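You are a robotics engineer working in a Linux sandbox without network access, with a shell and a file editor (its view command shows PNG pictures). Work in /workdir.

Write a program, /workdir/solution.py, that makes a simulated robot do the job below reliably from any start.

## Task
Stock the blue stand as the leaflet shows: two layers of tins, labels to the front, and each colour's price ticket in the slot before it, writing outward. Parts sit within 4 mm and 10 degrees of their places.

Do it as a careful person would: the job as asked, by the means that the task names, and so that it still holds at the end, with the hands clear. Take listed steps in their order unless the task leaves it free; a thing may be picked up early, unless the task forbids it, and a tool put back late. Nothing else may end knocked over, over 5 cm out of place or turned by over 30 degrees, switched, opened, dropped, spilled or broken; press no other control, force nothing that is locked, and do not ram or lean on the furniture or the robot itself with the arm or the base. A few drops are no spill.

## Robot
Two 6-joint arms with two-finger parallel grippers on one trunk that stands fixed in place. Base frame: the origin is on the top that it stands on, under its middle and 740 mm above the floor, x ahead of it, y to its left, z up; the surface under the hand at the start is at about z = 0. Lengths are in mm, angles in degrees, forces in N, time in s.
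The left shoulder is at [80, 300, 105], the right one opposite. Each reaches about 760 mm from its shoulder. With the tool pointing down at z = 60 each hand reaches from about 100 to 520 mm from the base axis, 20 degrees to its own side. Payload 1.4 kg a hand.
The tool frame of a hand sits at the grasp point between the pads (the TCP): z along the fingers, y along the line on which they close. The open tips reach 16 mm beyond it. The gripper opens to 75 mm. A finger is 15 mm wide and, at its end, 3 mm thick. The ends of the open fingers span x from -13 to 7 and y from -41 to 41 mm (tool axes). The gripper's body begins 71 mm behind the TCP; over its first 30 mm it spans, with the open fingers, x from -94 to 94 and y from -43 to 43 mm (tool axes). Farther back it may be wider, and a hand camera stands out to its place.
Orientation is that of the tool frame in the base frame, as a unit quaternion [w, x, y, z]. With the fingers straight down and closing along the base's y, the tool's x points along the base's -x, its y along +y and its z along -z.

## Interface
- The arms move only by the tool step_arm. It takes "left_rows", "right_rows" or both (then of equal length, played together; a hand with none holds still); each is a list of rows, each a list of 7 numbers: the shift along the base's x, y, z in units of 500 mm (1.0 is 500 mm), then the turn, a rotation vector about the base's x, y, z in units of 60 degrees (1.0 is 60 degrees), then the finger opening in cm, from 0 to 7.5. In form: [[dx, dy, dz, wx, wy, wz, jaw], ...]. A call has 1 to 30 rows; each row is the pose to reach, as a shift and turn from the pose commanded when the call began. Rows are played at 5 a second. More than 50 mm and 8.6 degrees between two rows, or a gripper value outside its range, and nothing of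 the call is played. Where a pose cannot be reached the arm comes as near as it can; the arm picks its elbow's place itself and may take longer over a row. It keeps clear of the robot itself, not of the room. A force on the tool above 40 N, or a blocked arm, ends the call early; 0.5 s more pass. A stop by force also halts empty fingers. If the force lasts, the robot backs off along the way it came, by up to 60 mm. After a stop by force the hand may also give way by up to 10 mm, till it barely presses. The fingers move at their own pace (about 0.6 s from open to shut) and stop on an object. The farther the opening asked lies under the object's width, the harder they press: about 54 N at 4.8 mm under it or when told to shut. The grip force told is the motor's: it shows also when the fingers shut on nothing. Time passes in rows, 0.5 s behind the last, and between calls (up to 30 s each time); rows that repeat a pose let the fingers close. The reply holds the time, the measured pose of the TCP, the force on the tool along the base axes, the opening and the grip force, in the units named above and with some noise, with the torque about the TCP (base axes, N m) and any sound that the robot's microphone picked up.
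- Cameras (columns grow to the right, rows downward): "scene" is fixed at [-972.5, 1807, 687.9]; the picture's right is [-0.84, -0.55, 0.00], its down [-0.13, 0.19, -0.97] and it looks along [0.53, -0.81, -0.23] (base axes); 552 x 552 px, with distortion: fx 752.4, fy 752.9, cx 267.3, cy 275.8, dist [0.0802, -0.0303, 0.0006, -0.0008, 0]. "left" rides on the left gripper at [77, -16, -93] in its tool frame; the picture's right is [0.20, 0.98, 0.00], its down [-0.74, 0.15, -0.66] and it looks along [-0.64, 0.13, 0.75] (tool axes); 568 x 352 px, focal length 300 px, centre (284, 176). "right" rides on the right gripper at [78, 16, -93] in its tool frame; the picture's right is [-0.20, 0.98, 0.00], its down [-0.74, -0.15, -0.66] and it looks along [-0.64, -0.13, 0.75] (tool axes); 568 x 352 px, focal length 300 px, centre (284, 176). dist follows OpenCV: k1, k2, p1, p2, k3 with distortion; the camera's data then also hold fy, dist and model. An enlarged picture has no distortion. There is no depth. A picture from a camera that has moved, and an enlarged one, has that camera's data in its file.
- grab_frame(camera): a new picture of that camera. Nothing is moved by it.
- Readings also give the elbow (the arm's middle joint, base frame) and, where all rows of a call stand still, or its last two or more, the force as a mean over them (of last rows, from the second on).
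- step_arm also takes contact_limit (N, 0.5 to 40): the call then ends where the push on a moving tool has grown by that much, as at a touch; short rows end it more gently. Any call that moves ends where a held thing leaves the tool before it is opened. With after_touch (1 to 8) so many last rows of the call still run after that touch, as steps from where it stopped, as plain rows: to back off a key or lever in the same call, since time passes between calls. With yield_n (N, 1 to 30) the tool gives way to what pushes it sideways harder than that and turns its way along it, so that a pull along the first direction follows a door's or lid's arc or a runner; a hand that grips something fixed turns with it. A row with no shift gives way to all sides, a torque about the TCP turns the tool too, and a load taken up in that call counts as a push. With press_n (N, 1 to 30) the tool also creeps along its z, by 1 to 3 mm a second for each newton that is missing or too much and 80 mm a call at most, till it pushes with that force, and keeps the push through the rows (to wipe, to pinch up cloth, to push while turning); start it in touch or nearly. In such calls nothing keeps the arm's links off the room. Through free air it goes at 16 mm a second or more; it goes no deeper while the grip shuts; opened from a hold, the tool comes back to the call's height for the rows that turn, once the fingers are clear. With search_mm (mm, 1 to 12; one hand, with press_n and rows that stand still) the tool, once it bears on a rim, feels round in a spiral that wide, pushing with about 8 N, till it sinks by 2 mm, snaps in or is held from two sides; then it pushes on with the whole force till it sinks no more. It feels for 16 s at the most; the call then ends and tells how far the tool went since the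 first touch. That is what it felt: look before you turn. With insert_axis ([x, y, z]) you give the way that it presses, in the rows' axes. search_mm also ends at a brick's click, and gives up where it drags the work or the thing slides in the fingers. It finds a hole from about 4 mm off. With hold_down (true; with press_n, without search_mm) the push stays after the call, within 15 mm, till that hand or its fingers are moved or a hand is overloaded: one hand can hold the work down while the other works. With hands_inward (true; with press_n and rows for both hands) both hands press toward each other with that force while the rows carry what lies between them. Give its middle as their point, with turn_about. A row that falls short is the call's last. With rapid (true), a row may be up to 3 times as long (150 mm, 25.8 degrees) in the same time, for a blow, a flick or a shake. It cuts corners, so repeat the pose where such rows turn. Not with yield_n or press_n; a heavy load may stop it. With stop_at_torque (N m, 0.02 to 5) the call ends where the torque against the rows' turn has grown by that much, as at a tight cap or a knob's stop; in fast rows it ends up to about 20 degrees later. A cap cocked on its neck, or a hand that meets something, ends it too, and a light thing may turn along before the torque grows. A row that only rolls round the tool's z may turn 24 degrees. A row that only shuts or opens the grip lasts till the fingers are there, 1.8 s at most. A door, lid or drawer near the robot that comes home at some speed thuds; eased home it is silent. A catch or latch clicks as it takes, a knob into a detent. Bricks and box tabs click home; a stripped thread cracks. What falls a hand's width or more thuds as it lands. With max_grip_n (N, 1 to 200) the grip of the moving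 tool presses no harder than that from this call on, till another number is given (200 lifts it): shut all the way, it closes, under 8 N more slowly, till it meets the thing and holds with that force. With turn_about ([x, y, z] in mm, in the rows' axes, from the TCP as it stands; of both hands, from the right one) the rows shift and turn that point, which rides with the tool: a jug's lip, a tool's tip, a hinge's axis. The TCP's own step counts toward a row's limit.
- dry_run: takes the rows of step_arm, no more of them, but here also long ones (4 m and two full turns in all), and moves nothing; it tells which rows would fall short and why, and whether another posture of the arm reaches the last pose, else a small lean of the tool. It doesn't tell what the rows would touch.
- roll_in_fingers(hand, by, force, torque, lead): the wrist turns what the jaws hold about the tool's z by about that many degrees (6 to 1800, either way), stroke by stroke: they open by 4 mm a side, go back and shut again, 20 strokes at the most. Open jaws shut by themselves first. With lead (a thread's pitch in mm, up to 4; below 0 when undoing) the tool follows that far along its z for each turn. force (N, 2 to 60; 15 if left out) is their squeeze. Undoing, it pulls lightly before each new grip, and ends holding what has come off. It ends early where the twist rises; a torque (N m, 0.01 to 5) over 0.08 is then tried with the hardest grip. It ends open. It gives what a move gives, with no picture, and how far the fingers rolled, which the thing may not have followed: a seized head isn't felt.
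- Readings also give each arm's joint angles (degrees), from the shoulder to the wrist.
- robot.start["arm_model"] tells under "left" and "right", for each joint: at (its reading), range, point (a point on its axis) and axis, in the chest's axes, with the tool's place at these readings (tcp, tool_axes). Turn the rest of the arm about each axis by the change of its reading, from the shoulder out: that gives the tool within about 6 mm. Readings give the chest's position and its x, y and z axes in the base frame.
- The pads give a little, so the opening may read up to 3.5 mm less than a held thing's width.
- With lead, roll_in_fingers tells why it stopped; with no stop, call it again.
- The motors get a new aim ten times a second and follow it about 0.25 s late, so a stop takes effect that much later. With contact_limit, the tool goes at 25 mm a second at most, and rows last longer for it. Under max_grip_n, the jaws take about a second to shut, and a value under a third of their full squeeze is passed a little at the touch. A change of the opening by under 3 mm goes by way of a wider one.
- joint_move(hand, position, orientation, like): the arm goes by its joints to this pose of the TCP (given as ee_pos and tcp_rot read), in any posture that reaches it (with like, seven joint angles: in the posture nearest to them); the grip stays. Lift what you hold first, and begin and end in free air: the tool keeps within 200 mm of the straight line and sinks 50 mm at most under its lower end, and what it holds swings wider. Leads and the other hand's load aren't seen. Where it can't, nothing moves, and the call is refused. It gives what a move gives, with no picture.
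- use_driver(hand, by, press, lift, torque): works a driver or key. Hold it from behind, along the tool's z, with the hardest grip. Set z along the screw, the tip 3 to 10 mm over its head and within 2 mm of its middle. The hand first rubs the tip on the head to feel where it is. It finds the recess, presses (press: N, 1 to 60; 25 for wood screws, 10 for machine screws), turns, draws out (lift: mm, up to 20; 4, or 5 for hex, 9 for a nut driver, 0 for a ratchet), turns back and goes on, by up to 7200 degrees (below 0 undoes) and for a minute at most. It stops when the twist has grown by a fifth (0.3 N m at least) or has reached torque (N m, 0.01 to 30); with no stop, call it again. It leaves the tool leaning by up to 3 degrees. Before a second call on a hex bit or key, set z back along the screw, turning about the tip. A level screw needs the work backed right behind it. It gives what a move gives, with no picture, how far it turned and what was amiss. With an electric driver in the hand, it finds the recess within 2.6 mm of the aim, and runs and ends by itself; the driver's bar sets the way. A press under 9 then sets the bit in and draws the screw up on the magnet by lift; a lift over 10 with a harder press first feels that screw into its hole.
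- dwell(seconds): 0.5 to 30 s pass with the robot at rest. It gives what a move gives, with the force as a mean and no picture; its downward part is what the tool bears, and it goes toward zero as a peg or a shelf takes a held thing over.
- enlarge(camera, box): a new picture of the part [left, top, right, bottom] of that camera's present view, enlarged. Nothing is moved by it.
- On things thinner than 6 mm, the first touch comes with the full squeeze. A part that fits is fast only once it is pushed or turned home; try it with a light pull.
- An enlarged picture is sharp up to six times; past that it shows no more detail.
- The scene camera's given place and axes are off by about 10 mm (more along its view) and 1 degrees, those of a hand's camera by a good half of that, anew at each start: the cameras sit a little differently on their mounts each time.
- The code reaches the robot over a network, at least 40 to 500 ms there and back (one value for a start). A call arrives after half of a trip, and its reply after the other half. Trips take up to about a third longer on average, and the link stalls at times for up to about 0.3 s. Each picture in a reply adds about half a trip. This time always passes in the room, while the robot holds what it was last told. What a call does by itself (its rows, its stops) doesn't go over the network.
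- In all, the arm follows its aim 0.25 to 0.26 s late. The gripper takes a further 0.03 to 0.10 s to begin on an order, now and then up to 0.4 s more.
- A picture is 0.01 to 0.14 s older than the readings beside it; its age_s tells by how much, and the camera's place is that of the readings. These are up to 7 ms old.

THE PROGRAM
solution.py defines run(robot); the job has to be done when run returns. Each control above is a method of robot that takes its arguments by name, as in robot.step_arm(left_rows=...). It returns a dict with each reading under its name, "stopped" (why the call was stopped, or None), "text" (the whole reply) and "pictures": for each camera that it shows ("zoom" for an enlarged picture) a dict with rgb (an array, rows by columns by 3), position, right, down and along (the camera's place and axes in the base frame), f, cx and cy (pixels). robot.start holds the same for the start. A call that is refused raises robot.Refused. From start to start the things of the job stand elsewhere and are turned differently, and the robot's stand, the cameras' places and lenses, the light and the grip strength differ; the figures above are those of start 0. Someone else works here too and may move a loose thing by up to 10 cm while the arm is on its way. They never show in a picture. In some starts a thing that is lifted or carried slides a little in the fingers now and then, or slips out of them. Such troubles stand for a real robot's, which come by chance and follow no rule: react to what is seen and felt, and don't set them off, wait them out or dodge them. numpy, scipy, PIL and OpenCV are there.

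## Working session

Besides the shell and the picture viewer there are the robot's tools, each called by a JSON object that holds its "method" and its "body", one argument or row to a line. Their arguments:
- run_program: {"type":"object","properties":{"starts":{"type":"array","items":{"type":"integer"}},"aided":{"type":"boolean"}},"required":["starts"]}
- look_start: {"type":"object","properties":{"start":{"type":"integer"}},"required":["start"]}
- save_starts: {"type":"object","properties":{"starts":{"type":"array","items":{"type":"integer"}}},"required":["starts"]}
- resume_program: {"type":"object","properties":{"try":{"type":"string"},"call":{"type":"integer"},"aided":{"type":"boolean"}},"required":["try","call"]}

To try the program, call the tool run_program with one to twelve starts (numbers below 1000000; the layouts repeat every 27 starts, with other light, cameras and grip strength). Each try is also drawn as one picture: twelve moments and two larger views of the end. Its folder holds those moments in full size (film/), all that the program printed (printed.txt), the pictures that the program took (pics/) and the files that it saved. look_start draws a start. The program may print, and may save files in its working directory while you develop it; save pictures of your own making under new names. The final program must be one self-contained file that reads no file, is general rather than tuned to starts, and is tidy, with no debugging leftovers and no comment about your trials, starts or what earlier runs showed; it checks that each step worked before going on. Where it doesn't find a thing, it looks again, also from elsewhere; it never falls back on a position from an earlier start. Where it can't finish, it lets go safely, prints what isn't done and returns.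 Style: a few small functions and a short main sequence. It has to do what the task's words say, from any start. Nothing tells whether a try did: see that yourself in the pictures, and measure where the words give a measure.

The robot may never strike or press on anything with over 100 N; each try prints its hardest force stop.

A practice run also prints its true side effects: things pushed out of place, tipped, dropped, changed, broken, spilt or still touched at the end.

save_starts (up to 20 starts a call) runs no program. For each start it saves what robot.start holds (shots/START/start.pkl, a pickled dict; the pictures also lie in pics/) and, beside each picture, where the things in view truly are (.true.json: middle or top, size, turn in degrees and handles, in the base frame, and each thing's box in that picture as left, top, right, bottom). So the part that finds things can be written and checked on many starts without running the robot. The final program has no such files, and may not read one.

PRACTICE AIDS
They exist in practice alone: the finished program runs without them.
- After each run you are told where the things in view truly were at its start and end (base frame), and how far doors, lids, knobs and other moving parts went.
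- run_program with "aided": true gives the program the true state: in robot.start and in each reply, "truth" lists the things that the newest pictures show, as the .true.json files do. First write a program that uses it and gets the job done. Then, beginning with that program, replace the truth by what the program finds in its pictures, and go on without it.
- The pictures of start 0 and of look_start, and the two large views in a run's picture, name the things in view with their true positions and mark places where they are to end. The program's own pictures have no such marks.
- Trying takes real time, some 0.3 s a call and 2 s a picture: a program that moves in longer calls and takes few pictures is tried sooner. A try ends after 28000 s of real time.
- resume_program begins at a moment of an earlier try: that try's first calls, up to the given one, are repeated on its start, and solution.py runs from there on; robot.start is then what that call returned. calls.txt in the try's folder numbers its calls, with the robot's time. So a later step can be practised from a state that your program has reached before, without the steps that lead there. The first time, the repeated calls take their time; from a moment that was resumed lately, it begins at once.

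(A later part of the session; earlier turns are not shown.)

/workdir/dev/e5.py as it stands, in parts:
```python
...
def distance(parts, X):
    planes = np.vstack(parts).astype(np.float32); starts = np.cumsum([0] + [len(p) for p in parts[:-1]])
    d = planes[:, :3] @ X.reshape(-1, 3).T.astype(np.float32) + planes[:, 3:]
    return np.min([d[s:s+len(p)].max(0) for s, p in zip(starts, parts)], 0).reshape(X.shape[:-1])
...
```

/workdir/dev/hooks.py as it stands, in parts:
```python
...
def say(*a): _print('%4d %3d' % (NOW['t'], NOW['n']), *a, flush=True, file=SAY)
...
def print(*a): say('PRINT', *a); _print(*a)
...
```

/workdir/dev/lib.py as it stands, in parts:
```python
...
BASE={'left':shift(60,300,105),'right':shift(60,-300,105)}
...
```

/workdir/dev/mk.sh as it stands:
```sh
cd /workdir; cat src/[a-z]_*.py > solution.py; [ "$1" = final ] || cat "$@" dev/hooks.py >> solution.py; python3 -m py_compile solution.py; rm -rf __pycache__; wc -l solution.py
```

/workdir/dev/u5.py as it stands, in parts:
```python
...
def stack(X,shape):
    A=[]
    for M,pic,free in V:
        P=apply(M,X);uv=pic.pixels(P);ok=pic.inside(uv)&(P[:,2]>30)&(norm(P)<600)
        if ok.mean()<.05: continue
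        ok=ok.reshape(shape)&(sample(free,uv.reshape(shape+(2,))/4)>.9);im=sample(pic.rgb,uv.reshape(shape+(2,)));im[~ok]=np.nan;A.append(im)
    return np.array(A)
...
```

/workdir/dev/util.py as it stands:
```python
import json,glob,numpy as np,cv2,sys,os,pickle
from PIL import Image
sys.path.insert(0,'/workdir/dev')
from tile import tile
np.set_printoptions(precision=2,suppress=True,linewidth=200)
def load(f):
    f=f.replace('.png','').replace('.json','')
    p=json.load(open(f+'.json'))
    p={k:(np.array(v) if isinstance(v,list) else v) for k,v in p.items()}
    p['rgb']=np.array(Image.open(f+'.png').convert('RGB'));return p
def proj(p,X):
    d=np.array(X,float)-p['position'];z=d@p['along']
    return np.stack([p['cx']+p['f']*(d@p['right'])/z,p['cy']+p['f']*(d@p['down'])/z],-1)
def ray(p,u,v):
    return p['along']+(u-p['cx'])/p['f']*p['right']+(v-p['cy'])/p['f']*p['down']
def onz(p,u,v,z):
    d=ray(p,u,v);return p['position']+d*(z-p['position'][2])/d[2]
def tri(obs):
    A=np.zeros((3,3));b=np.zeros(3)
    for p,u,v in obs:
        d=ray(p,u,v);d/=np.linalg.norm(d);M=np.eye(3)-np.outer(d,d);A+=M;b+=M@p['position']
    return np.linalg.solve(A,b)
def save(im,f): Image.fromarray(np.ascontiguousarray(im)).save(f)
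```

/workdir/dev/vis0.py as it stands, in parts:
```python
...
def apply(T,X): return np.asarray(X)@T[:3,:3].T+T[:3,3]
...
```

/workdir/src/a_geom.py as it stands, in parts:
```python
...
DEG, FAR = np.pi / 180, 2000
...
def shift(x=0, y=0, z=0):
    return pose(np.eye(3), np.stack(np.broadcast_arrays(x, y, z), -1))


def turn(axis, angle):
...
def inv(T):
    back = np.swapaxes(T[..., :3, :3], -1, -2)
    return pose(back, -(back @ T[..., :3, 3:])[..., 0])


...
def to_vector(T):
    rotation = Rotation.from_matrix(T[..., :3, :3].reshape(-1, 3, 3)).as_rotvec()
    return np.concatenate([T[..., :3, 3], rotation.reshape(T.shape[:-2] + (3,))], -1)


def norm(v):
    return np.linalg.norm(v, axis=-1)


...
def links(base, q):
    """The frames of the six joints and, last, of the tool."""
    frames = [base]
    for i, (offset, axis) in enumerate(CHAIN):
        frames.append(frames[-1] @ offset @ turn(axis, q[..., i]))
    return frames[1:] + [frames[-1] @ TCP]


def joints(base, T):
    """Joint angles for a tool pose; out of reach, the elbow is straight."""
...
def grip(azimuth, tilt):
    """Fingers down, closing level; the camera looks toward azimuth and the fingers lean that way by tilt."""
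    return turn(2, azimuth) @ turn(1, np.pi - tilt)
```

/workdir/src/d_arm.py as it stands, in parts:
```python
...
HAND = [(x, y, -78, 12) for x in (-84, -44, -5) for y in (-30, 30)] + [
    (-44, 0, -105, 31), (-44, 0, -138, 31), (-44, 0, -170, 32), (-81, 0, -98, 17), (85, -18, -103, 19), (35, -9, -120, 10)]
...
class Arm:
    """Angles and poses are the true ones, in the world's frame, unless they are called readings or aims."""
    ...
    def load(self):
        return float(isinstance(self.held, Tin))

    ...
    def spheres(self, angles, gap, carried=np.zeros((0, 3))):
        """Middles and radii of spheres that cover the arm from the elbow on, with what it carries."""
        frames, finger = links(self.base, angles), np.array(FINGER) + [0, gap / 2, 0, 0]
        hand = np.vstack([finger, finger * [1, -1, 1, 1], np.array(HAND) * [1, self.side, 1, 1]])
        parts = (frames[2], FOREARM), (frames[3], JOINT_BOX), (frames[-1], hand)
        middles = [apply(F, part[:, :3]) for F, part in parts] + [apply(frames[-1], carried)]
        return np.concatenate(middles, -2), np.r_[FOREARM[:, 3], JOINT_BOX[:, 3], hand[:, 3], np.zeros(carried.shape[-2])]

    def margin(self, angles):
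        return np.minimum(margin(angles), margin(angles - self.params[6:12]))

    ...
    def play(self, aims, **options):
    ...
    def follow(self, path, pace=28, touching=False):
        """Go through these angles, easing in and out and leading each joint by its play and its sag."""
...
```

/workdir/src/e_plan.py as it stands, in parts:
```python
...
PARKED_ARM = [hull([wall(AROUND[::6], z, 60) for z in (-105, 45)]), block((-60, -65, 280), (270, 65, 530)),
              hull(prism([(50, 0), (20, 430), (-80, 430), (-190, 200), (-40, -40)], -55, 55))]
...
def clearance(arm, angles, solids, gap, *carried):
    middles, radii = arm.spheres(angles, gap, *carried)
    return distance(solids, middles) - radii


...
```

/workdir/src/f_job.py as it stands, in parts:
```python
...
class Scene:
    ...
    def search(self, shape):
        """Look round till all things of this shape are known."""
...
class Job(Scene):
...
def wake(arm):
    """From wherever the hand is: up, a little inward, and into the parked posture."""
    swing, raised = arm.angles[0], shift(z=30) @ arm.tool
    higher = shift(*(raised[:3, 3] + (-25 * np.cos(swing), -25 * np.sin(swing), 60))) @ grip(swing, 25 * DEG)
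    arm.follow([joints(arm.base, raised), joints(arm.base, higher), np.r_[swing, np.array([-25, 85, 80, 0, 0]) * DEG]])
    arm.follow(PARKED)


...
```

```bash
cd /workdir; grep -l dry_run dev/*.py; head -c 2500 dev/foot.py; echo; grep -rl -i 'fall short\|falls short' runs/00*/printed.txt runs/01*/printed.txt 2>/dev/null | head -5
```

```text
dev/foot.py


def run(robot):
    job = Job(robot); L, R = job.arms
    for arm in job.arms: wake(arm)
    for arm in job.arms: job.get_bearings(arm)
    out = []
    job.go(R, joints(R.base, R.base @ shift(150, 0, 80) @ grip(60 * DEG, 0)), 18)
    cmd = links(R.nominal, R.reading)[-1]
    for az in (90, 72, 108):
      for dy in (0, 50):
        for tilt in (-10, 0, 10, 20, 30, 40):
            xs = np.arange(140, 55, -4.)
            T = R.nominal @ shift(xs, dy, 50 - 105) @ grip(az * DEG, tilt * DEG)
            rows = np.c_[(T - cmd)[:, :3, 3] / 500, to_vector(T @ inv(cmd))[:, 3:] / (60 * DEG), [1.8] * len(T)]
            say(az, dy, tilt, robot.dry_run(right_rows=rows.tolist())['text'].replace('\n', ' '))
    n = len(ROOM); m, r = R.spheres(R.angles, 10)
    ROOM.extend(block(c - k - 10, c + k + 10) for c, k in zip(m, r) if k > 15)
    F = links(R.base, R.angles); target = F[0][:3, 3] + (0, 0, 0); dirs = []
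    for k in range(6):
        angles = RNG.uniform([-100, -55, 30, 70, -70, -110], [30, 70, 135, 190, 70, 110], (300000, 6)) * DEG
        angles[:, 3] -= angles[:, 1] + angles[:, 2]
        angles = angles[L.margin(angles) > 4]; C = links(L.base, angles)[-1] @ L.mount
        p = apply(inv(C), target[None])[:, 0]; px = L.picture.pixels(p); d = (C[:, :3, 3] - target) / norm(p)[:, None]
        ok = (norm(p) > 260) & (norm(p) < 400) & (abs(px[:, 0] - 284) < 120) & (abs(px[:, 1] - 120) < 25) & (p[:, 2] > 0) & (abs(d[:, 2]) < .6)
        angles, d = angles[ok], d[ok]
        ok = clearance(L, angles, obstacles(L, []) + [GOODS], 75).min(-1) > 25
        angles, d = angles[ok], d[ok]
        if not len(d): break
        i = np.argmax(np.min([norm(d - e) for e in dirs], 0) if dirs else d[:, 0]); dirs.append(d[i])
        try: travel(L, angles[i], [])
        except Trouble: continue
        L.set_jaw(75); L.touch_up = np.eye(4)
        data = robot.grab_frame(camera='left')['pictures']['left']; pic = L.develop(data)
        out.append(dict(rgb=np.array(data['rgb']), f=pic.f, centre=pic.centre, camera=pic.camera, frames=F, base=R.base))
    pickle.dump(out, open('wrist.pkl', 'wb'))
```

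```bash
cd /workdir; cat > dev/foot2.py <<'E'


def run(robot):
    job = Job(robot); out = []; rg = np.random.default_rng(1); t0 = time.time()
    for arm in job.arms: wake(arm)
    for arm in job.arms:
        arm.follow([np.array([0, -25, 95, 90, 0, 0]) * DEG])
        arm.play(arm.aim[None]); cmd = links(arm.nominal, arm.aim)[-1]
        for k in range(700 if arm.side < 0 else 150):
            sw, az, tilt, lean, z = rg.uniform(-40, 40) * DEG, rg.choice([1, -1]) * rg.uniform(55, 108) * DEG if k % 2 else rg.uniform(-108, 108) * DEG, rg.uniform(-25, 40), rg.uniform(-12, 12), rg.choice([rg.uniform(44, 60), rg.uniform(44, 130)])
            xs = np.r_[np.linspace(200, 150, 4), np.linspace(140, 65, 26)]
            T = arm.nominal @ turn(2, sw) @ shift(xs, 0, z - 105) @ grip(np.pi + az, tilt * DEG) @ turn(0, lean * DEG)
            q = joints(arm.nominal, T)
            if abs(q[:, 5]).max() > 118 * DEG:
                T = arm.nominal @ turn(2, sw) @ shift(xs, 0, z - 105) @ grip(az, tilt * DEG) @ turn(0, lean * DEG); q = joints(arm.nominal, T)
            if margin(q[:4]).min() < 0: continue
            rows = np.c_[(T - cmd)[:, :3, 3] / 500, to_vector(T @ inv(cmd))[:, 3:] / (60 * DEG), [1.8] * len(T)]
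            try: r = robot.dry_run(**{arm.name + '_rows': rows.tolist()})
            except robot.Refused as e: r = dict(text='REFUSED %s' % e)
            out.append(dict(arm=arm.name, T=T, q=q, r={a: b for a, b in r.items() if a != 'pictures'}))
            if len(out) < 4: say(r)
    pickle.dump(out, open('dry.pkl', 'wb'))
E
sh dev/mk.sh dev/foot2.py
```

```text
1601 solution.py
```

{"method": "run_program", "body": {
  "starts": [2]
}}

```text
start 2: the program ran to its end; ended at 218 s after 818 calls; force stops 0; side effects: none; picture: runs/022_start2/film.png
truly, at the start (base frame, mm): sardine tin middle [213.0, -512.0, 48.0], turned -129.0 degrees; sardine tin middle [240.0, 303.0, 48.0], turned -70.0 degrees; sardine tin middle [355.0, -607.0, 48.0], turned -116.0 degrees; sardine tin middle [380.0, 211.0, 48.0], turned -33.0 degrees; price ticket middle [168.0, -204.0, 29.0], turned -99.0 degrees; chili sardine tin middle [292.0, -476.0, 48.0], turned -117.0 degrees; chili sardine tin middle [221.0, -429.0, 48.0], turned -122.0 degrees; chili sardine tin middle [285.0, -559.0, 48.0], turned -25.0 degrees; chili sardine tin middle [228.0, 138.0, 48.0], turned -47.0 degrees; price ticket middle [201.0, -8.0, 29.0], turned -99.0 degrees; corned beef tin middle [377.0, 127.0, 48.0], turned -153.0 degrees; corned beef tin middle [207.0, -594.0, 48.0], turned -115.0 degrees; corned beef tin middle [303.0, 174.0, 48.0], turned -102.0 degrees; corned beef tin middle [388.0, 293.0, 48.0], turned -88.0 degrees; price ticket middle [152.0, -303.0, 29.0], turned -99.0 degrees; meat loaf tin middle [368.0, -439.0, 48.0], turned -61.0 degrees
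truly, at the end (base frame, mm): sardine tin middle [213.0, -512.0, 48.0], turned -129.0 degrees; sardine tin middle [240.0, 303.0, 48.0], turned -70.0 degrees; sardine tin middle [355.0, -607.0, 48.0], turned -116.0 degrees; sardine tin middle [380.0, 211.0, 48.0], turned -33.0 degrees; price ticket middle [168.0, -204.0, 29.0], turned -99.0 degrees; chili sardine tin middle [292.0, -476.0, 48.0], turned -117.0 degrees; chili sardine tin middle [221.0, -429.0, 48.0], turned -122.0 degrees; chili sardine tin middle [285.0, -559.0, 48.0], turned -25.0 degrees; chili sardine tin middle [228.0, 138.0, 48.0], turned -47.0 degrees; price ticket middle [201.0, -8.0, 29.0], turned -99.0 degrees; corned beef tin middle [377.0, 127.0, 48.0], turned -153.0 degrees; corned beef tin middle [207.0, -594.0, 48.0], turned -115.0 degrees; corned beef tin middle [303.0, 174.0, 48.0], turned -102.0 degrees; corned beef tin middle [388.0, 293.0, 48.0], turned -88.0 degrees; price ticket middle [152.0, -303.0, 29.0], turned -99.0 degrees; meat loaf tin middle [368.0, -439.0, 48.0], turned -61.0 degrees
```

```bash
cd /workdir; export OMP_NUM_THREADS=1 PYTHONPATH=$PYTHONPATH:dev; cut -c1-900 runs/022_start2/say.txt; python3 - <<'E'
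import pickle,re,collections
D=pickle.load(open('runs/022_start2/dry.pkl','rb'));print(len(D))
for d in D[3:12]: print(d['r']['text'][:600])
print(collections.Counter(re.sub(r'[\d.]+','N',d['r']['text'])[:150] for d in D).most_common(12))
E
```

```text
  17   7 {'stopped': None, 'text': "left hand would fall short: row 16, 17, 18, 19, 20, 21, 22, 23, 24, 25, 26, 27, 28, 29, 30 (row 16: the arm would meet the robot's body; short by 5.0 mm and 0.0 degrees; no clear posture reaches the last pose from here)", 'left hand would fall short': "row 16, 17, 18, 19, 20, 21, 22, 23, 24, 25, 26, 27, 28, 29, 30 (row 16: the arm would meet the robot's body; short by 5.0 mm and 0.0 degrees; no clear posture reaches the last pose from here)", 'pictures': {}}
  17   8 {'stopped': None, 'text': "left hand would fall short: row 8, 9, 10, 11, 12, 13, 14, 15, 16, 17, 18, 19, 20, 21, 22, 23, 24, 25, 26, 27, 28, 29, 30 (row 8: the arm would meet the robot's body; short by 4.0 mm and 0.0 degrees; no clear posture reaches the last pose from here)", 'left hand would fall short': "row 8, 9, 10, 11, 12, 13, 14, 15, 16, 17, 18, 19, 20, 21, 22, 23, 24, 25, 26, 27, 28, 29, 30 (row 8: the arm would meet the robot's body; short by 4.0 mm and 0.0 degrees; no clear posture reaches the last pose from here)", 'pictures': {}}
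  17   9 {'stopped': None, 'text': "left hand would fall short: row 16, 17, 18, 19, 20, 21, 22, 23, 24, 25, 26, 27, 28, 29, 30 (row 16: the arm would meet the robot's body; short by 3.0 mm and 0.0 degrees; no clear posture reaches the last pose from here)", 'left hand would fall short': "row 16, 17, 18, 19, 20, 21, 22, 23, 24, 25, 26, 27, 28, 29, 30 (row 16: the arm would meet the robot's body; short by 3.0 mm and 0.0 degrees; no clear posture reaches the last pose from here)", 'pictures': {}}
  56 818 cpu 2
810
left hand would fall short: row 5, 6, 7, 8, 9, 10, 11, 12, 13, 14, 15, 16, 17, 18, 19, 20, 21, 22, 23, 24, 25, 26, 27, 28, 29, 30 (row 5: the arm would meet the robot's body; short by 5.0 mm and 0.0 degrees; no clear posture reaches the last pose from here)
left hand would fall short: row 8, 9, 10, 11, 12, 13, 14, 15, 16, 17, 18, 19, 20, 21, 22, 23, 24, 25, 26, 27, 28, 29, 30 (row 8: the arm would meet the robot's body; short by 6.0 mm and 0.0 degrees; no clear posture reaches the last pose from here)
left hand would fall short: row 14, 15, 16, 17, 18, 19, 20, 21, 22, 23, 24, 25, 26, 27, 28, 29, 30 (row 14: the arm would meet the robot's body; short by 5.0 mm and 0.0 degrees; no clear posture reaches the last pose from here)
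left hand would fall short: row 25, 26, 27, 28, 29, 30 (row 25: the arm would meet the robot's body; short by 5.0 mm and 0.0 degrees; no clear posture reaches the last pose from here)
left hand would fall short: row 11, 12, 13, 14, 15, 16, 17, 18, 19, 20, 21, 22, 23, 24, 25, 26, 27, 28, 29, 30 (row 11: the arm would meet the robot's body; short by 4.0 mm and 0.0 degrees; no clear posture reaches the last pose from here)
left hand would fall short: row 14, 15, 16, 17, 18, 19, 20, 21, 22, 23, 24, 25, 26, 27, 28, 29, 30 (row 14: joint 4 at its end (1 is at the shoulder); short by 4.0 mm and 0.0 degrees; no clear posture reaches the last pose from here)
left hand would fall short: row 14, 15, 16, 17, 18, 19, 20, 21, 22, 23, 24, 25, 26, 27, 28, 29, 30 (row 14: the arm would meet the robot's body; short by 4.0 mm and 0.0 degrees; no clear posture reaches the last pose from here)
left hand would fall short: row 15, 16, 17, 18, 19, 20, 21, 22, 23, 24, 25, 26, 27, 28, 29, 30 (row 15: the arm would meet the robot's body; short by 6.0 mm and 0.0 degrees; no clear posture reaches the last pose from here)
left hand would fall short: row 10, 11, 12, 13, 14, 15, 16, 17, 18, 19, 20, 21, 22, 23, 24, 25, 26, 27, 28, 29, 30 (row 10: joint 6 at its end (1 is at the shoulder); short by 4.0 mm and 0.0 degrees; no clear posture reaches the last pose from here)
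[("right hand would fall short: row N, N, N, N, N, N, N, N, N, N, N, N, N, N, N, N, N, N, N, N, N, N, N, N, N, N (row N: the arm would meet the robot's b", 68), ("right hand would fall short: row N, N, N, N, N, N, N, N, N, N, N, N, N, N, N, N, N, N (row N: the arm would meet the robot's body; short by N mm and N", 51), ("right hand would fall short: row N, N, N, N, N, N, N, N, N, N, N, N, N, N, N, N, N, N, N, N, N, N, N, N, N, N, N (row N: the arm would meet the robot'", 43), ("right hand would fall short: row N, N, N, N, N, N, N, N, N, N, N, N, N, N, N, N, N, N, N, N, N (row N: the arm would meet the robot's body; short by N", 40), ("right hand would fall short: row N, N, N, N, N, N, N, N, N, N, N, N, N, N, N, N (row N: the arm would meet the robot's body; short by N mm and N degre", 38), ("right hand would fall short: row N, N, N, N, N, N, N, N, N, N, N, N, N, N, N, N, N, N, N, N, N, N, N, N (row N: the arm would meet the robot's body; s", 35), ("right hand would fall short: row N, N, N, N, N, N, N, N, N, N, N, N, N, N, N, N, N, N, N (row N: the arm would meet the robot's body; short by N mm an", 34), ("right hand would fall short: row N, N, N, N, N, N, N, N, N, N, N, N, N, N, N, N, N, N, N, N, N, N, N (row N: the arm would meet the robot's body; shor", 34), ("right hand would fall short: row N, N, N, N, N, N, N, N, N, N, N, N, N, N, N, N, N, N, N, N (row N: the arm would meet the robot's body; short by N mm", 34), ("right hand would fall short: row N, N, N, N, N, N, N, N, N, N, N, N, N, N, N, N, N (row N: the arm would meet the robot's body; short by N mm and N de", 33), ("right hand would fall short: row N, N, N, N, N, N, N, N, N, N, N, N, N, N, N, N, N, N, N, N, N, N (row N: the arm would meet the robot's body; short b", 32), ("right hand would fall short: row N, N,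 N, N, N, N, N, N, N, N, N, N, N, N, N, N, N, N, N, N, N, N, N, N, N (row N: the arm would meet the robot's body", 32)]
```

```bash
cd /workdir; export OMP_NUM_THREADS=1 PYTHONPATH=$PYTHONPATH:dev; cat > dev/h3.py <<'E'
from lib import *
import re,collections
np.set_printoptions(precision=1,suppress=True,linewidth=200)
D=pickle.load(open('runs/022_start2/dry.pkl','rb'));R=[];why=collections.Counter()
for d in D:
    m=re.search(r'\(row (\d+): ([^;]*); short by ([\d.]+) mm and ([\d.]+)',d['r']['text'])
    why[m and m.group(2)]+=1
    if m and 'body' in m.group(2) and int(m.group(1))>5:
        k=int(m.group(1))-1;T=d['T'][k].copy();u=(d['T'][0]-T)[:3,3];T[:3,3]+=u/norm(u)*float(m.group(3))
        b=BASE[d['arm']];side=1 if d['arm']=='left' else -1;R.append((inv(b)@T,side))
if __name__=='__main__':
  print(why);out=[]
  for T,side in R:
    h=np.array(HAND)*[1,side,1,1];P=apply(T,h[:,:3]);dist=distance(PARKED_ARM[:1],P)-h[:,3];k=dist.argmin();out.append((k,dist.min(),*P[k],side))
  out=np.array(out)
  for k in np.unique(out[:,0]):
    for s in (1,-1):
      o=out[(out[:,0]==k)&(out[:,5]==s)]
      if len(o): print(k,s,len(o),np.percentile(o[:,1],[0,10,50,90,100]))
  for k in (4,5,10):
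    for z in range(-30,100,10):
      o=out[(out[:,0]==k)&(out[:,4]>=z)&(out[:,4]<z+10)]
      if len(o): print(k,'z',z,len(o),np.percentile(o[:,1],[0,10,50,90,100]),'r',np.percentile(norm(o[:,2:4]),[0,50,100]))
E
python3 dev/h3.py
```

```text
Counter({"the arm would meet the robot's body": 754, 'joint 4 at its end (1 is at the shoulder)': 46, 'joint 6 at its end (1 is at the shoulder)': 6, 'joint 4, 6 at its end (1 is at the shoulder)': 3, None: 1})
0.0 1 3 [26.  26.2 27.2 29.5 30. ]
0.0 -1 3 [16.8 18.6 25.9 32.  33.5]
1.0 1 3 [13.9 14.2 15.3 25.6 28.2]
1.0 -1 11 [ 8.3  9.8 24.1 25.9 30.2]
2.0 1 15 [13.  20.7 27.9 31.6 33.3]
2.0 -1 49 [11.6 17.7 27.6 31.8 37.1]
3.0 1 12 [19.7 20.5 27.4 30.7 34.1]
3.0 -1 44 [15.6 20.4 27.8 31.5 34. ]
4.0 1 25 [19.6 20.3 28.3 34.1 42.2]
4.0 -1 121 [ 4.6 17.2 28.9 33.4 47. ]
5.0 1 30 [ 8.1 17.  28.8 33.  36.4]
5.0 -1 156 [-0.2 14.7 29.1 33.2 42.7]
7.0 -1 1 [0.1 0.1 0.1 0.1 0.1]
10.0 1 15 [-15.4 -12.5   4.   25.8  31.2]
10.0 -1 80 [-18.6  -9.3  10.5  30.1  45.4]
11.0 -1 1 [-2.6 -2.6 -2.6 -2.6 -2.6]
4 z 0 2 [29.1 29.3 30.1 30.9 31.1] r [101.9 102.4 102.9]
4 z 10 21 [25.3 27.  30.7 34.  35. ] r [ 95.3 101.4 105.5]
4 z 20 42 [26.2 27.6 31.1 33.3 34.7] r [ 97.6 102.3 104.7]
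4 z 30 23 [24.  25.3 29.5 31.1 32.9] r [ 95.   99.6 102.9]
4 z 40 12 [19.6 24.  25.5 30.2 32.5] r [ 90.4  95.9 102.6]
4 z 50 7 [ 4.6 13.3 19.6 27.6 37.6] r [ 76.3  90.5 110.1]
4 z 60 9 [ 8.1 10.2 14.6 22.9 41.7] r [ 79.9  85.3 114. ]
4 z 70 19 [15.7 16.4 18.  22.8 47. ] r [ 57.   83.2 117. ]
4 z 80 5 [24.9 25.1 26.3 29.1 29.4] r [67.8 87.7 88.3]
4 z 90 6 [34.7 35.7 39.7 42.2 42.2] r [ 61.6  78.  113.5]
5 z 0 6 [27.8 28.4 29.4 29.9 29.9] r [ 99.4 101.2 102.7]
5 z 10 43 [ 5.7 26.4 30.8 33.4 41.9] r [ 76.5 101.8 114. ]
5 z 20 49 [10.2 26.2 30.2 33.  36.4] r [ 82.5 101.4 107.7]
5 z 30 24 [-0.2 16.2 29.3 32.5 33.7] r [ 70.7  99.9 104.3]
5 z 40 9 [16.3 16.8 23.3 28.9 32.6] r [ 86.2  95.1 105.8]
5 z 50 13 [ 2.3  4.6 20.7 26.1 29.2] r [ 47.5  91.7 102.2]
5 z 60 13 [ 8.1  8.5 13.1 20.6 21.9] r [60.  83.2 92.8]
5 z 70 10 [13.2 14.2 19.  23.4 34.9] r [ 52.4  78.9 105.3]
5 z 80 14 [23.2 24.8 27.1 32.8 33. ] r [ 66.5  85.6 103.2]
5 z 90 5 [35.2 35.6 36.7 41.5 42.7] r [ 65.1  95.3 110.1]
10 z -30 2 [-0.5  0.4  3.8  7.3  8.1] r [78.4 83.1 87.8]
10 z -20 3 [-0.9  0.2  4.3 12.1 14.1] r [78.3 81.3 92. ]
10 z -10 5 [10.4 11.4 14.1 17.1 17.4] r [89.9 91.3 96.6]
10 z 0 5 [-4.1 -3.5  0.4 14.7 23. ] r [ 74.4  77.5 101.8]
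10 z 10 4 [-9.2 -7.8 -4.7 16.6 25.7] r [ 69.7  72.9 103.3]
10 z 20 6 [-15.1 -14.9  -0.2  18.5  25.6] r [ 63.1  78.  103.6]
10 z 30 6 [-18.6 -16.3 -10.3  14.4  28.3] r [ 59.2  67.4 105.5]
10 z 40 6 [-15.4 -15.1 -13.6  -5.   -2.5] r [62.2 64.9 75.2]
10 z 50 6 [-10.8 -10.5  -7.3   4.9   9. ] r [61.2 66.8 86.2]
10 z 60 17 [-2.7 -0.2  4.2 22.2 26. ] r [ 47.8  68.1 104.6]
10 z 70 16 [ 6.4  6.6 11.8 28.4 30.1] r [ 37.   65.5 107.8]
10 z 80 9 [17.1 17.1 20.8 25.4 25.4] r [ 31.6  63.6 102.5]
10 z 90 7 [27.2 29.1 31.2 34.3 34.8] r [ 12.1  57.1 110.5]
```

```bash
cd /workdir; cp runs/022_start2/dry.pkl dev/dry75.pkl; sed -i 's/        arm.play(arm.aim\[None\]); cmd/        arm.set_jaw(18); arm.play(arm.aim[None]); say(arm.gap); cmd/; s/if len(out) < 4: say(r)/pass/; s/range(700 if arm.side < 0 else 150)/range(900 if arm.side < 0 else 150)/' dev/foot2.py; sh dev/mk.sh dev/foot2.py
```

```text
1601 solution.py
```

{"method": "run_program", "body": {
  "starts": [2]
}}

```text
start 2: the program ran to its end; ended at 266 s after 1005 calls; force stops 0; side effects: none; picture: runs/023_start2/film.png
truly, at the start (base frame, mm): sardine tin middle [213.0, -512.0, 48.0], turned -129.0 degrees; sardine tin middle [240.0, 303.0, 48.0], turned -70.0 degrees; sardine tin middle [355.0, -607.0, 48.0], turned -116.0 degrees; sardine tin middle [380.0, 211.0, 48.0], turned -33.0 degrees; price ticket middle [168.0, -204.0, 29.0], turned -99.0 degrees; chili sardine tin middle [292.0, -476.0, 48.0], turned -117.0 degrees; chili sardine tin middle [221.0, -429.0, 48.0], turned -122.0 degrees; chili sardine tin middle [285.0, -559.0, 48.0], turned -25.0 degrees; chili sardine tin middle [228.0, 138.0, 48.0], turned -47.0 degrees; price ticket middle [201.0, -8.0, 29.0],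 turned -99.0 degrees; corned beef tin middle [377.0, 127.0, 48.0], turned -153.0 degrees; corned beef tin middle [207.0, -594.0, 48.0], turned -115.0 degrees; corned beef tin middle [303.0, 174.0, 48.0], turned -102.0 degrees; corned beef tin middle [388.0, 293.0, 48.0], turned -88.0 degrees; price ticket middle [152.0, -303.0, 29.0], turned -99.0 degrees; meat loaf tin middle [368.0, -439.0, 48.0], turned -61.0 degrees
truly, at the end (base frame, mm): sardine tin middle [213.0, -512.0, 48.0], turned -129.0 degrees; sardine tin middle [240.0, 303.0, 48.0], turned -70.0 degrees; sardine tin middle [355.0, -607.0, 48.0], turned -116.0 degrees; sardine tin middle [380.0, 211.0, 48.0], turned -33.0 degrees; price ticket middle [168.0, -204.0, 29.0], turned -99.0 degrees; chili sardine tin middle [292.0, -476.0, 48.0], turned -117.0 degrees; chili sardine tin middle [221.0, -429.0, 48.0], turned -122.0 degrees; chili sardine tin middle [285.0, -559.0, 48.0], turned -25.0 degrees; chili sardine tin middle [228.0, 138.0, 48.0], turned -47.0 degrees; price ticket middle [201.0, -8.0, 29.0], turned -99.0 degrees; corned beef tin middle [377.0, 127.0, 48.0], turned -153.0 degrees; corned beef tin middle [207.0, -594.0, 48.0], turned -115.0 degrees; corned beef tin middle [303.0, 174.0, 48.0], turned -102.0 degrees; corned beef tin middle [388.0, 293.0, 48.0], turned -88.0 degrees; price ticket middle [152.0, -303.0, 29.0], turned -99.0 degrees; meat loaf tin middle [368.0, -439.0, 48.0], turned -61.0 degrees
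```

```bash
cd /workdir; export OMP_NUM_THREADS=1 PYTHONPATH=$PYTHONPATH:dev; cat runs/023_start2/say.txt; sed -i 's/022_start2/023_start2/' dev/h3.py; python3 dev/h3.py
```

```text
  18   7 17.8
  59 153 17.8
  59 1005 cpu 3
Counter({"the arm would meet the robot's body": 836, 'joint 4 at its end (1 is at the shoulder)': 134, 'joint 6 at its end (1 is at the shoulder)': 17, 'joint 4, 6 at its end (1 is at the shoulder)': 8})
0.0 1 4 [2.5 2.7 4.5 6.1 6.1]
0.0 -1 7 [ 2.2  2.7  5.3  9.8 13.5]
1.0 1 2 [1.7 1.8 2.6 3.4 3.6]
1.0 -1 15 [-1.7 -0.6  5.1 17.4 18.6]
2.0 1 15 [-3.7 -1.1  1.8  5.3 14.6]
2.0 -1 63 [-6.4 -2.3  3.1  6.9 11.4]
3.0 1 20 [-3.8 -1.7  2.4  6.6  7.5]
3.0 -1 69 [-6.  -0.4  4.4 10.1 30. ]
4.0 1 28 [-13.2  -3.1   4.4   7.1  42.1]
4.0 -1 165 [-7.7 -1.5  4.3 14.7 48. ]
5.0 1 30 [-2.9  1.4  7.2  9.8 24.3]
5.0 -1 210 [-8.1  0.9  7.6 13.4 42.7]
7.0 -1 15 [ 0.3  4.5  8.4 11.4 11.8]
10.0 1 12 [-18.4 -14.   -0.   20.6  25.4]
10.0 -1 82 [-18.1 -12.9   0.8  28.1  45.4]
11.0 -1 1 [-2.6 -2.6 -2.6 -2.6 -2.6]
4 z 0 8 [-2.5 -1.2  6.1  6.7  6.7] r [69.1 76.9 77.6]
4 z 10 44 [-4.5  0.1  4.8  7.5  8.7] r [65.7 75.6 78.7]
4 z 20 65 [-4.9  0.3  4.4  8.3 14.7] r [65.2 75.8 84.6]
4 z 30 29 [-4.5 -1.8  2.2  5.9  7.3] r [66.  72.6 77.7]
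4 z 40 13 [-13.2  -7.4  -2.5   3.8   6.1] r [58.5 68.4 76.1]
4 z 50 11 [-5.7 -5.2  1.5  4.6 38.6] r [ 57.2  64.5 111. ]
4 z 60 6 [ 4.1  4.5  9.2 23.4 35.6] r [ 55.8  61.4 107.3]
4 z 70 10 [14.6 15.6 18.5 25.1 48. ] r [ 39.6  64.5 118. ]
4 z 80 4 [28.3 28.4 29.  31.1 31.9] r [34.2 63.8 96.8]
4 z 90 3 [38.1 38.9 41.9 42.1 42.1] r [ 55.5  81.4 104.9]
5 z 0 8 [ 9.   9.1 10.1 11.6 13. ] r [79.1 81.7 83. ]
5 z 10 71 [ 0.7  6.2  9.6 12.3 17.5] r [71.5 80.7 90.3]
5 z 20 75 [ 1.4  3.9  6.3  9.8 15.8] r [72.4 77.1 85.9]
5 z 30 31 [-8.1 -1.8  4.9  8.9 26.7] r [63.1 76.1 99.2]
5 z 40 11 [-7.9 -4.5 -2.4  8.1 11.4] r [62.4 68.2 82.1]
5 z 50 17 [-4.4 -3.2  0.1 26.1 30.2] r [ 39.5  67.3 103.1]
5 z 60 11 [ 3.7  4.4  7.2 12.3 12.8] r [48.3 60.3 67.4]
5 z 70 7 [13.3 14.4 16.1 21.4 22.1] r [44.4 60.9 79.3]
5 z 80 8 [24.7 25.8 31.9 32.5 32.9] r [ 48.8  76.7 103.5]
5 z 90 1 [42.7 42.7 42.7 42.7 42.7] r [104.4 104.4 104.4]
10 z -30 1 [-0.5 -0.5 -0.5 -0.5 -0.5] r [78.4 78.4 78.4]
10 z -20 2 [-1.6 -1.4 -0.7  0.1  0.2] r [75.6 76.8 78. ]
10 z -10 1 [7.1 7.1 7.1 7.1 7.1] r [85.7 85.7 85.7]
10 z 0 4 [-4.7 -4.  -2.1 -1.2 -0.8] r [74.7 75.3 76.1]
10 z 10 3 [-9.2 -8.3 -4.7 -4.2 -4.1] r [69.7 73.  73.2]
10 z 20 6 [-15.  -14.6 -10.8  -3.8  -2.8] r [63.  67.5 76.6]
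10 z 30 6 [-18.1 -16.2 -11.2  -4.9  -1.9] r [60.3 66.1 75.3]
10 z 40 10 [-18.4 -17.7 -13.3  -2.    4.1] r [58.7 64.2 82.2]
10 z 50 10 [-13.7 -12.4  -9.1   0.3   8. ] r [58.9 65.1 85. ]
10 z 60 19 [-2.7 -2.4  2.2  5.6 15.1] r [47.8 65.2 92.2]
10 z 70 13 [ 6.4  6.6 10.6 12.8 13.2] r [37.  56.  82.1]
10 z 80 8 [17.1 17.1 19.3 25.4 25.4] r [32.4 51.5 85.8]
10 z 90 7 [27.  27.1 30.4 33.5 34. ] r [11.1 50.9 88.9]
```

```bash
cd /workdir; export OMP_NUM_THREADS=1 PYTHONPATH=$PYTHONPATH:dev; cat > dev/h4.py <<'E'
from lib import *
import re
np.set_printoptions(precision=1,suppress=True,linewidth=200)
R=[]
for f,gap in (('runs/023_start2/dry.pkl',17.8),('dev/dry75.pkl',75)):
  for d in pickle.load(open(f,'rb')):
    m=re.search(r'\(row (\d+): ([^;]*); short by ([\d.]+) mm and ([\d.]+)',d['r']['text'])
    if m and 'body' in m.group(2) and int(m.group(1))>5:
        k=int(m.group(1))-1;T=d['T'][k].copy();u=(d['T'][0]-T)[:3,3];T[:3,3]+=u/norm(u)*float(m.group(3))
        b=BASE[d['arm']];side=1 if d['arm']=='left' else -1;R.append((inv(b)@T,side,gap,float(m.group(3))))
T=np.array([r[0] for r in R]);side,gap,short=np.array([r[1:] for r in R]).T;q=joints(np.eye(4),T)
if __name__=='__main__':
  c=[]
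  for i in range(len(T)):
    a=Arm.__new__(Arm);a.side=side[i];a.touch_up=np.eye(4);a.base_for=lambda p:np.eye(4);a.params=0
    x=clearance(a,q[i],PARKED_ARM[:1],gap[i]);c.append((x.min(),x.argmin()))
  c=np.array(c);print(np.percentile(short,[0,10,50,90,100]))
  for g in (17.8,75):
    print(g,np.percentile(c[gap==g,0],[0,5,25,50,75,90,95,100]))
    for k in np.unique(c[gap==g,1]):
        o=c[(gap==g)&(c[:,1]==k),0];print('  ',k,len(o),np.percentile(o,[0,10,50,90,100]))
  for i in np.argsort(-c[:,0]*(gap<20))[:90:3]: print(c[i],q[i]/DEG,side[i],T[i,:3,3])
E
python3 dev/h4.py
```

```text
[3. 3. 4. 6. 6.]
17.8 [-18.4  -6.1   0.3   4.2   7.1  10.1  12.   37.3]
   17.0 11 [ 4.8  5.9  9.6 27.9 28.1]
   23.0 1 [-4.9 -4.9 -4.9 -4.9 -4.9]
   24.0 6 [-9.3 -6.3 -0.   4.4  5.3]
   25.0 1 [4. 4. 4. 4. 4.]
   26.0 3 [-6.1 -5.  -0.8  2.4  3.2]
   27.0 10 [-5.  -3.4  0.5 13.4 16.7]
   29.0 3 [-0.4  0.2  2.3  2.4  2.5]
   30.0 2 [2.3 2.5 3.6 4.7 4.9]
   31.0 18 [-7.9 -3.9  3.8 18.1 24.8]
   33.0 9 [ 1.5  3.1  6.2 16.2 35. ]
   35.0 1 [19. 19. 19. 19. 19.]
   37.0 1 [-1.7 -1.7 -1.7 -1.7 -1.7]
   40.0 10 [-5.4 -4.3  0.4 14.1 17.2]
   42.0 5 [-4.5 -2.5  1.3  4.7  6.5]
   43.0 14 [-10.5  -6.   -1.2   6.5   9. ]
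   44.0 1 [0.1 0.1 0.1 0.1 0.1]
   45.0 1 [-1.7 -1.7 -1.7 -1.7 -1.7]
   47.0 16 [-11.3  -9.3  -0.1   6.9   8.4]
   48.0 9 [ 2.2  2.4  5.8  8.6 13.5]
   49.0 12 [-1.7 -0.8  2.5  5.3  6.4]
   50.0 75 [-6.4 -2.2  2.6  5.9 11.4]
   51.0 80 [-6.  -1.5  3.4  7.6 10.3]
   52.0 163 [-13.2  -2.6   3.5   7.1   9.8]
   53.0 196 [-8.1  0.7  7.2 10.8 17.5]
   55.0 15 [ 0.3  4.5  8.4 11.4 11.8]
   58.0 74 [-18.4 -14.3  -1.8  15.7  37.3]
   59.0 1 [-2.6 -2.6 -2.6 -2.6 -2.6]
75 [-18.6  -8.4   1.8   8.9  11.7  13.7  14.6  35.2]
   17.0 14 [ 1.8  3.1  8.7 28.  30.3]
   19.0 2 [ 1.9  2.7  6.   9.3 10.1]
   21.0 3 [-0.7 -0.2  1.9 11.  13.3]
   22.0 2 [-3.6 -3.5 -3.1 -2.8 -2.7]
   23.0 5 [-5.4 -5.  -2.1  1.1  2.1]
   24.0 7 [-9.7 -7.2 -3.3 -0.9  0.5]
   25.0 4 [-1.3 -0.5  1.5  1.8  1.8]
   26.0 6 [-2.6 -2.3  1.   4.7  7.6]
   27.0 16 [-10.1  -7.3  -0.8  16.2  26.7]
   28.0 5 [-1.7 -1.5  0.8 11.8 14.5]
   29.0 30 [-0.8  3.6  9.  12.8 14.1]
   30.0 46 [-0.2  3.9 10.4 14.5 15.9]
   31.0 117 [-9.2 -0.2 10.2 13.6 19.4]
   33.0 10 [-0.9  4.3  7.5 13.9 35.2]
   35.0 1 [13.5 13.5 13.5 13.5 13.5]
   40.0 12 [-12.9 -12.6  -1.8   6.2  17.5]
   41.0 2 [-1.7 -1.2  0.7  2.7  3.2]
   42.0 6 [-3.7 -2.9  0.9  4.   5.1]
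   43.0 21 [-13.2  -9.   -1.4   5.6  17.8]
   44.0 14 [-3.   0.8  7.  10.  10.7]
   45.0 30 [ 1.5  6.8  9.8 13.4 14.5]
   46.0 44 [-4.2  6.6 11.3 13.8 15.6]
   47.0 123 [-16.2  -3.   10.4  13.2  22. ]
   58.0 48 [-18.6 -14.1   0.1  17.1  30.8]
   59.0 1 [-2.6 -2.6 -2.6 -2.6 -2.6]
[37.3 58. ] [ 59.1 -15.1 116.4  91.9  11.5  -4.7] -1.0 [ 83.7  68.3 -14.6]
[28.1 17. ] [ 37.2  -8.7 117.5  91.5  -5.6 -15.5] -1.0 [ 73.6  61.7 -31.3]
[25.4 58. ] [  1.7 -15.3 118.1  88.7  -1.4  -1. ] 1.0 [104.8   6.2 -28. ]
[24.8 31. ] [ -1.4 -31.7 117.8  90.6  11.9   6.2] -1.0 [102.1 -32.    1.8]
[19.5 58. ] [-22.1  -8.6 117.4  87.3  -3.3   3.5] 1.0 [106.8 -30.1 -38.4]
[17.5 53. ] [-76.4 -15.4 129.3  83.5 -10.4  48.1] -1.0 [ 80.  -66.5 -60. ]
[17.1 58. ] [-37.7  -3.  117.3  87.4  -5.1  -5.5] -1.0 [ 90.8 -56.6 -47. ]
[14.3 31. ] [  9.7 -27.1 116.8  96.2  -0.  -16.9] -1.0 [86.   1.8  1.6]
[13.3 53. ] [ 13.5 -47.1 135.9  76.2  15.9  72.8] -1.0 [127.5  25.3 -55.3]
[12.7 53. ] [ -6.8 -46.2 136.   78.8  27.4  84.7] -1.0 [120.2 -52.1 -54.2]
[12.5 53. ] [-81.8 -26.4 136.1  81.  -21.6  57.6] -1.0 [105.8 -62.7 -55.2]
[12.2 27. ] [-13.8 -35.5 116.5  95.1  -1.8 -14.7] -1.0 [ 85.8 -27.2  11.4]
[12.1 53. ] [-13.7 -47.1 135.3  78.7  16.2  81.1] -1.0 [123.2 -34.8 -53.3]
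[11.8 53. ] [-12.8 -33.2 131.8  88.5  26.1 101.2] -1.0 [ 93.3 -56.4 -58.3]
[11.5 53. ] [ 10.6 -48.9 136.8  73.7  15.   60.7] -1.0 [128.7  18.1 -56.2]
[11.4 50. ] [ 31.9 -38.1 140.   77.   19.4 -79.7] -1.0 [136.1 -28.5 -60.7]
[11. 53.] [ 59.5 -38.2 133.8  83.1  31.7  87.4] -1.0 [ 99.5  70.6 -55.8]
[10.9 55. ] [ -5.8 -46.5 136.6  79.3  33.9  86.7] -1.0 [115.3 -68.2 -51.9]
[10.8 53. ] [ 40.2 -40.7 133.2  84.9  28.4  95.1] -1.0 [114.1  43.3 -51.3]
[10.7 53. ] [-35.5 -26.1 132.1  81.7 -11.6  46.3] -1.0 [107.    3.2 -56.6]
[10.6 53. ] [ 56.5 -31.9 131.7  85.   25.7  84. ] -1.0 [ 84.6  68.7 -60.3]
[10.5 53. ] [-35.4 -19.6 128.4  86.7  -3.   48.7] -1.0 [ 88.2 -11.7 -54.4]
[10.3 53. ] [ 12.7 -27.6 129.7  93.5  30.7 106.6] -1.0 [100.4 -27.  -52.1]
[10.3 53. ] [ 33.8 -38.3 134.2  87.   34.7 105.7] -1.0 [122.6  10.2 -53.8]
[10.1 31. ] [ 50.6 -16.6 129.8  85.1  13.2 -32.8] 1.0 [ 90.9  14.5 -53.7]
[10. 51.] [-30.3 -41.3 139.   78.8 -19.8  76.2] -1.0 [133.9  33.5 -51.6]
[10. 53.] [ 14.7 -46.4 136.6  77.9   7.3  80.3] -1.0 [114.4  52.9 -59.6]
[ 9.9 53. ] [  7.5 -35.2 134.   85.   32.7  98.1] -1.0 [113.6 -38.7 -60.2]
[ 9.8 53. ] [-18.3 -12.3 128.9  87.8  -9.1  44.7] -1.0 [ 79.1  33.7 -54.5]
[ 9.7 53. ] [-11.4 -35.3 132.2  82.8 -22.3 -75.8] 1.0 [111.    1.6 -58.9]
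```

```bash
cd /workdir; export OMP_NUM_THREADS=1 PYTHONPATH=$PYTHONPATH:dev; cat > dev/h5.py <<'E'
from h4 import *
from scipy.optimize import least_squares
F=links(np.eye(4),q)
def model(p,parts=False):
    # hand points: carriage spheres both sides, camera, finger tip
    S=[]
    for x,y,z,r in p[8:28].reshape(-1,4):
        for s in (1,-1): S.append(np.stack([x+0*gap,s*(y+gap/2),z+0*gap,r+0*gap],-1))
    for x,y,z,r in p[28:].reshape(-1,4): S.append(np.stack([x+0*gap,y*side,z+0*gap,r+0*gap],-1))
    S=np.stack(S,1);P=apply(T,S[...,:3]);a=apply(inv(F[0]),P);b=apply(inv(F[1]),P)
    def cyl(rad,ax): return np.minimum(np.maximum(rad,ax),0)+np.hypot(rad.clip(0),ax.clip(0))
    d=np.stack([cyl(norm(a[...,:2])-p[0],a[...,2]-p[1]),cyl(np.hypot(a[...,0]-20,a[...,2])-p[2],abs(a[...,1])-p[3]),cyl(np.hypot(b[...,0]-p[6],b[...,1])-p[4],p[5]-b[...,2])],-1)-S[...,3:]
    return d if parts else d.min((1,2))
p0=np.r_[45,-20,35,45,25,30,0,0, -5,20,-75,14, -44,20,-75,14, -82,20,-75,14, -10,8,-45,8, -3,3,5,5, 85,-18,-103,19, 70,-14,-90,12, -44,0,-100,31.]
r=least_squares(lambda p:np.r_[model(p),(p-p0)*.08],p0,loss='soft_l1');p=r.x;print(p[:8],'\n',p[8:].reshape(-1,4));e=model(p);print(np.percentile(e,[0,1,5,25,50,75,95,99,100]))
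d=model(p,True);k=d.reshape(len(d),-1).argmin(1)
for j in np.unique(k): print(j//3,j%3,(k==j).sum(),np.percentile(e[k==j],[0,10,50,90,100]))
E
timeout 500 python3 dev/h5.py
```

```text
[  0.5  17.4   9.2  -0.5 -13.   30.  -14.3   0. ] 
 [[  -3.1   18.3  -69.7   51.9]
 [ -38.   -10.1  -80.8   79.5]
 [ -47.6   -9.3  -50.2   70.8]
 [  -0.7   13.1  -48.6   50.3]
 [  -5.1   -9.8   -5.8   58.6]
 [  94.9  -18.6 -109.5   69.9]
 [  70.   -14.   -90.    12. ]
 [ -44.     0.  -100.    31. ]]
[-10.6  -4.4  -2.8  -1.2  -0.    1.3   4.6   7.1  17.1]
0 1 238 [-4.9 -2.7 -0.5  1.5  6.2]
1 0 1 [3.7 3.7 3.7 3.7 3.7]
1 1 255 [-4.8 -2.6  0.8  5.8 12.1]
2 1 108 [-3.3 -1.5  0.6  3.5  7.1]
3 1 105 [-3.9 -2.3 -0.4  1.4  8.9]
4 1 63 [-2.5 -1.5  0.   3.4  7.7]
5 1 59 [-2.7 -2.2 -0.2  2.6  6.1]
6 1 124 [-3.2 -1.7 -0.2  1.6  4.2]
7 1 128 [-2.7 -1.5  0.2  2.6  4.4]
8 1 63 [-10.2  -2.2  -0.    2.4   4.6]
9 1 48 [-10.6  -2.6  -0.1   2.2   3.7]
10 0 10 [-5.  -1.9  0.1  0.7  3.3]
10 1 33 [-8.5 -5.1  0.1  3.8 17.1]
10 2 72 [-3.1 -2.2 -0.   2.2  6.2]
```

```bash
cd /workdir; export OMP_NUM_THREADS=1 PYTHONPATH=$PYTHONPATH:dev; cat > dev/h6.py <<'E'
from h4 import *
from scipy.optimize import least_squares
F=links(np.eye(4),q);P=[];RR=[]
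for i in range(len(T)):
    a=Arm.__new__(Arm);a.side=side[i];a.touch_up=np.eye(4);a.base_for=lambda p:np.eye(4);a.params=0
    m,r=a.spheres(q[i],gap[i]);P.append(m[16:]);RR=r[16:]
P=np.array(P);A=apply(inv(F[0]),P);B=apply(inv(F[1]),P)
def model(p,parts=False):
    d=np.stack([np.maximum(norm(A[...,:2])-p[0],A[...,2]-p[1]),norm(B-[p[2],0,p[3]])-p[4],np.maximum(np.hypot(B[...,0]-p[5],B[...,1])-p[6],-B[...,2])],-1)-RR[:,None]
    return d if parts else d.min((1,2))
def show(p):
    e=model(p);print(p,np.percentile(e,[0,1,5,25,50,75,95,99,100]),np.percentile(e[gap<20],[0,1,5,25,50,75,95,99,100]));d=model(p,True);k=d.reshape(len(d),-1).argmin(1)
    for j in np.unique(k):
        if (k==j).sum()>15: print('   ',j//3,j%3,(k==j).sum(),np.percentile(e[k==j],[0,10,50,90,100]))
for p0 in ([55,0,0,0,50,0,40],[60,20,0,0,40,0,45]):
    p0=np.array(p0,float);r=least_squares(lambda p:np.r_[model(p),(p-p0)*.08],p0,loss='soft_l1');show(r.x)
E
timeout 500 python3 dev/h6.py
```

```text
[56.  -0.4  9.4  3.  43.7 -8.6 38. ] [-11.4  -8.1  -5.4  -2.   -0.    1.8   3.9   5.6  18.7] [-10.1  -7.7  -5.4  -2.9  -0.6   1.1   3.6   5.1  11.1]
    6 1 20 [-2.1 -1.5  0.9  1.5  2. ]
    8 1 23 [-4.6 -2.5 -1.5  1.   3.1]
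    9 1 20 [-0.4  1.2  2.8  4.7  7.5]
    10 1 19 [-0.5 -0.1  1.3  3.2  3.6]
    11 1 32 [-6.8 -3.8  0.7  2.6  4. ]
    14 1 35 [0.2 0.7 2.5 4.  8.4]
    15 1 115 [-9.8 -5.   0.8  3.4  4.9]
    22 1 18 [-1.6 -0.8  0.7  2.   3. ]
    23 1 17 [-1.4 -0.5  0.9  3.1  3.6]
    24 1 29 [-7.8 -5.4 -1.8  1.9  3.6]
    27 1 33 [-6.7 -5.3  1.5  3.6  4.1]
    29 1 17 [0.6 1.2 2.5 4.1 4.5]
    30 1 40 [-1.   1.   2.3  3.5  5.5]
    31 1 130 [-11.4  -7.2   0.9   3.6  10.9]
    34 1 65 [-6.5 -5.1 -3.2  0.4  3. ]
    35 1 80 [-6.6 -4.3 -1.9  1.3  5.8]
    36 1 177 [-8.6 -5.4 -2.5  0.5  2.3]
    37 1 193 [-4.1 -1.5  0.3  2.8  8.6]
    42 1 23 [-5.6 -5.1  0.   5.6 18.7]
    42 2 81 [-4.2 -3.4 -0.   4.  11.1]
[69.2  6.2 14.6 16.3 41.2 58.8 -3.5] [-14.8 -11.4  -6.6  -2.1   0.1   1.7   4.2   7.5  13.1] [-13.7 -10.8  -6.1  -2.5  -0.4   1.    3.9   6.5  12.6]
    1 0 32 [-7.7 -5.8 -2.2  1.5  3.6]
    14 0 21 [1.3 1.7 3.  4.1 6.2]
    14 2 17 [-2.2 -2.   1.   3.4  6. ]
    15 0 78 [-10.5  -5.1   1.1   3.6   6.7]
    15 1 32 [-7.2 -4.3  0.4  2.1  4.4]
    17 0 39 [-12.2  -6.   -2.1   1.4   4.2]
    30 0 22 [1.6 1.8 2.6 3.6 4.2]
    30 2 18 [-2.4 -1.4  0.5  3.7  4. ]
    31 0 84 [-14.8  -6.    1.    3.7   5.1]
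    31 1 36 [-11.1  -7.9  -3.    2.6  11.2]
    34 0 19 [-6.1 -5.8 -3.1 -0.4  4.2]
    34 1 34 [-4.7 -2.2 -0.4  1.2  2.1]
    34 2 16 [-5.2 -4.4 -2.4  0.4  2.6]
    35 0 28 [-6.1 -4.5 -1.8  1.1  2.7]
    35 1 41 [-3.5 -1.7  0.9  2.6  4.2]
    35 2 16 [-4.9 -3.2 -2.   0.9  2.6]
    36 0 51 [-11.   -5.2  -2.5   0.1   1.1]
    36 1 93 [-6.6 -4.3 -1.   0.8  4.3]
    36 2 19 [-3.1 -2.6 -1.1  0.6  2.1]
    37 0 92 [-3.9 -1.8  0.8  2.1  9.1]
    37 1 77 [-4.6 -1.8  0.4  4.   5.9]
    37 2 24 [-4.3 -2.7 -0.2  1.5  5.9]
    42 0 22 [-13.8 -13.7 -10.   -2.6  -0.2]
    42 1 50 [-9.4 -8.4  0.4  7.1 13.1]
    42 2 40 [-10.3  -4.3   0.1   7.8   9.9]
```

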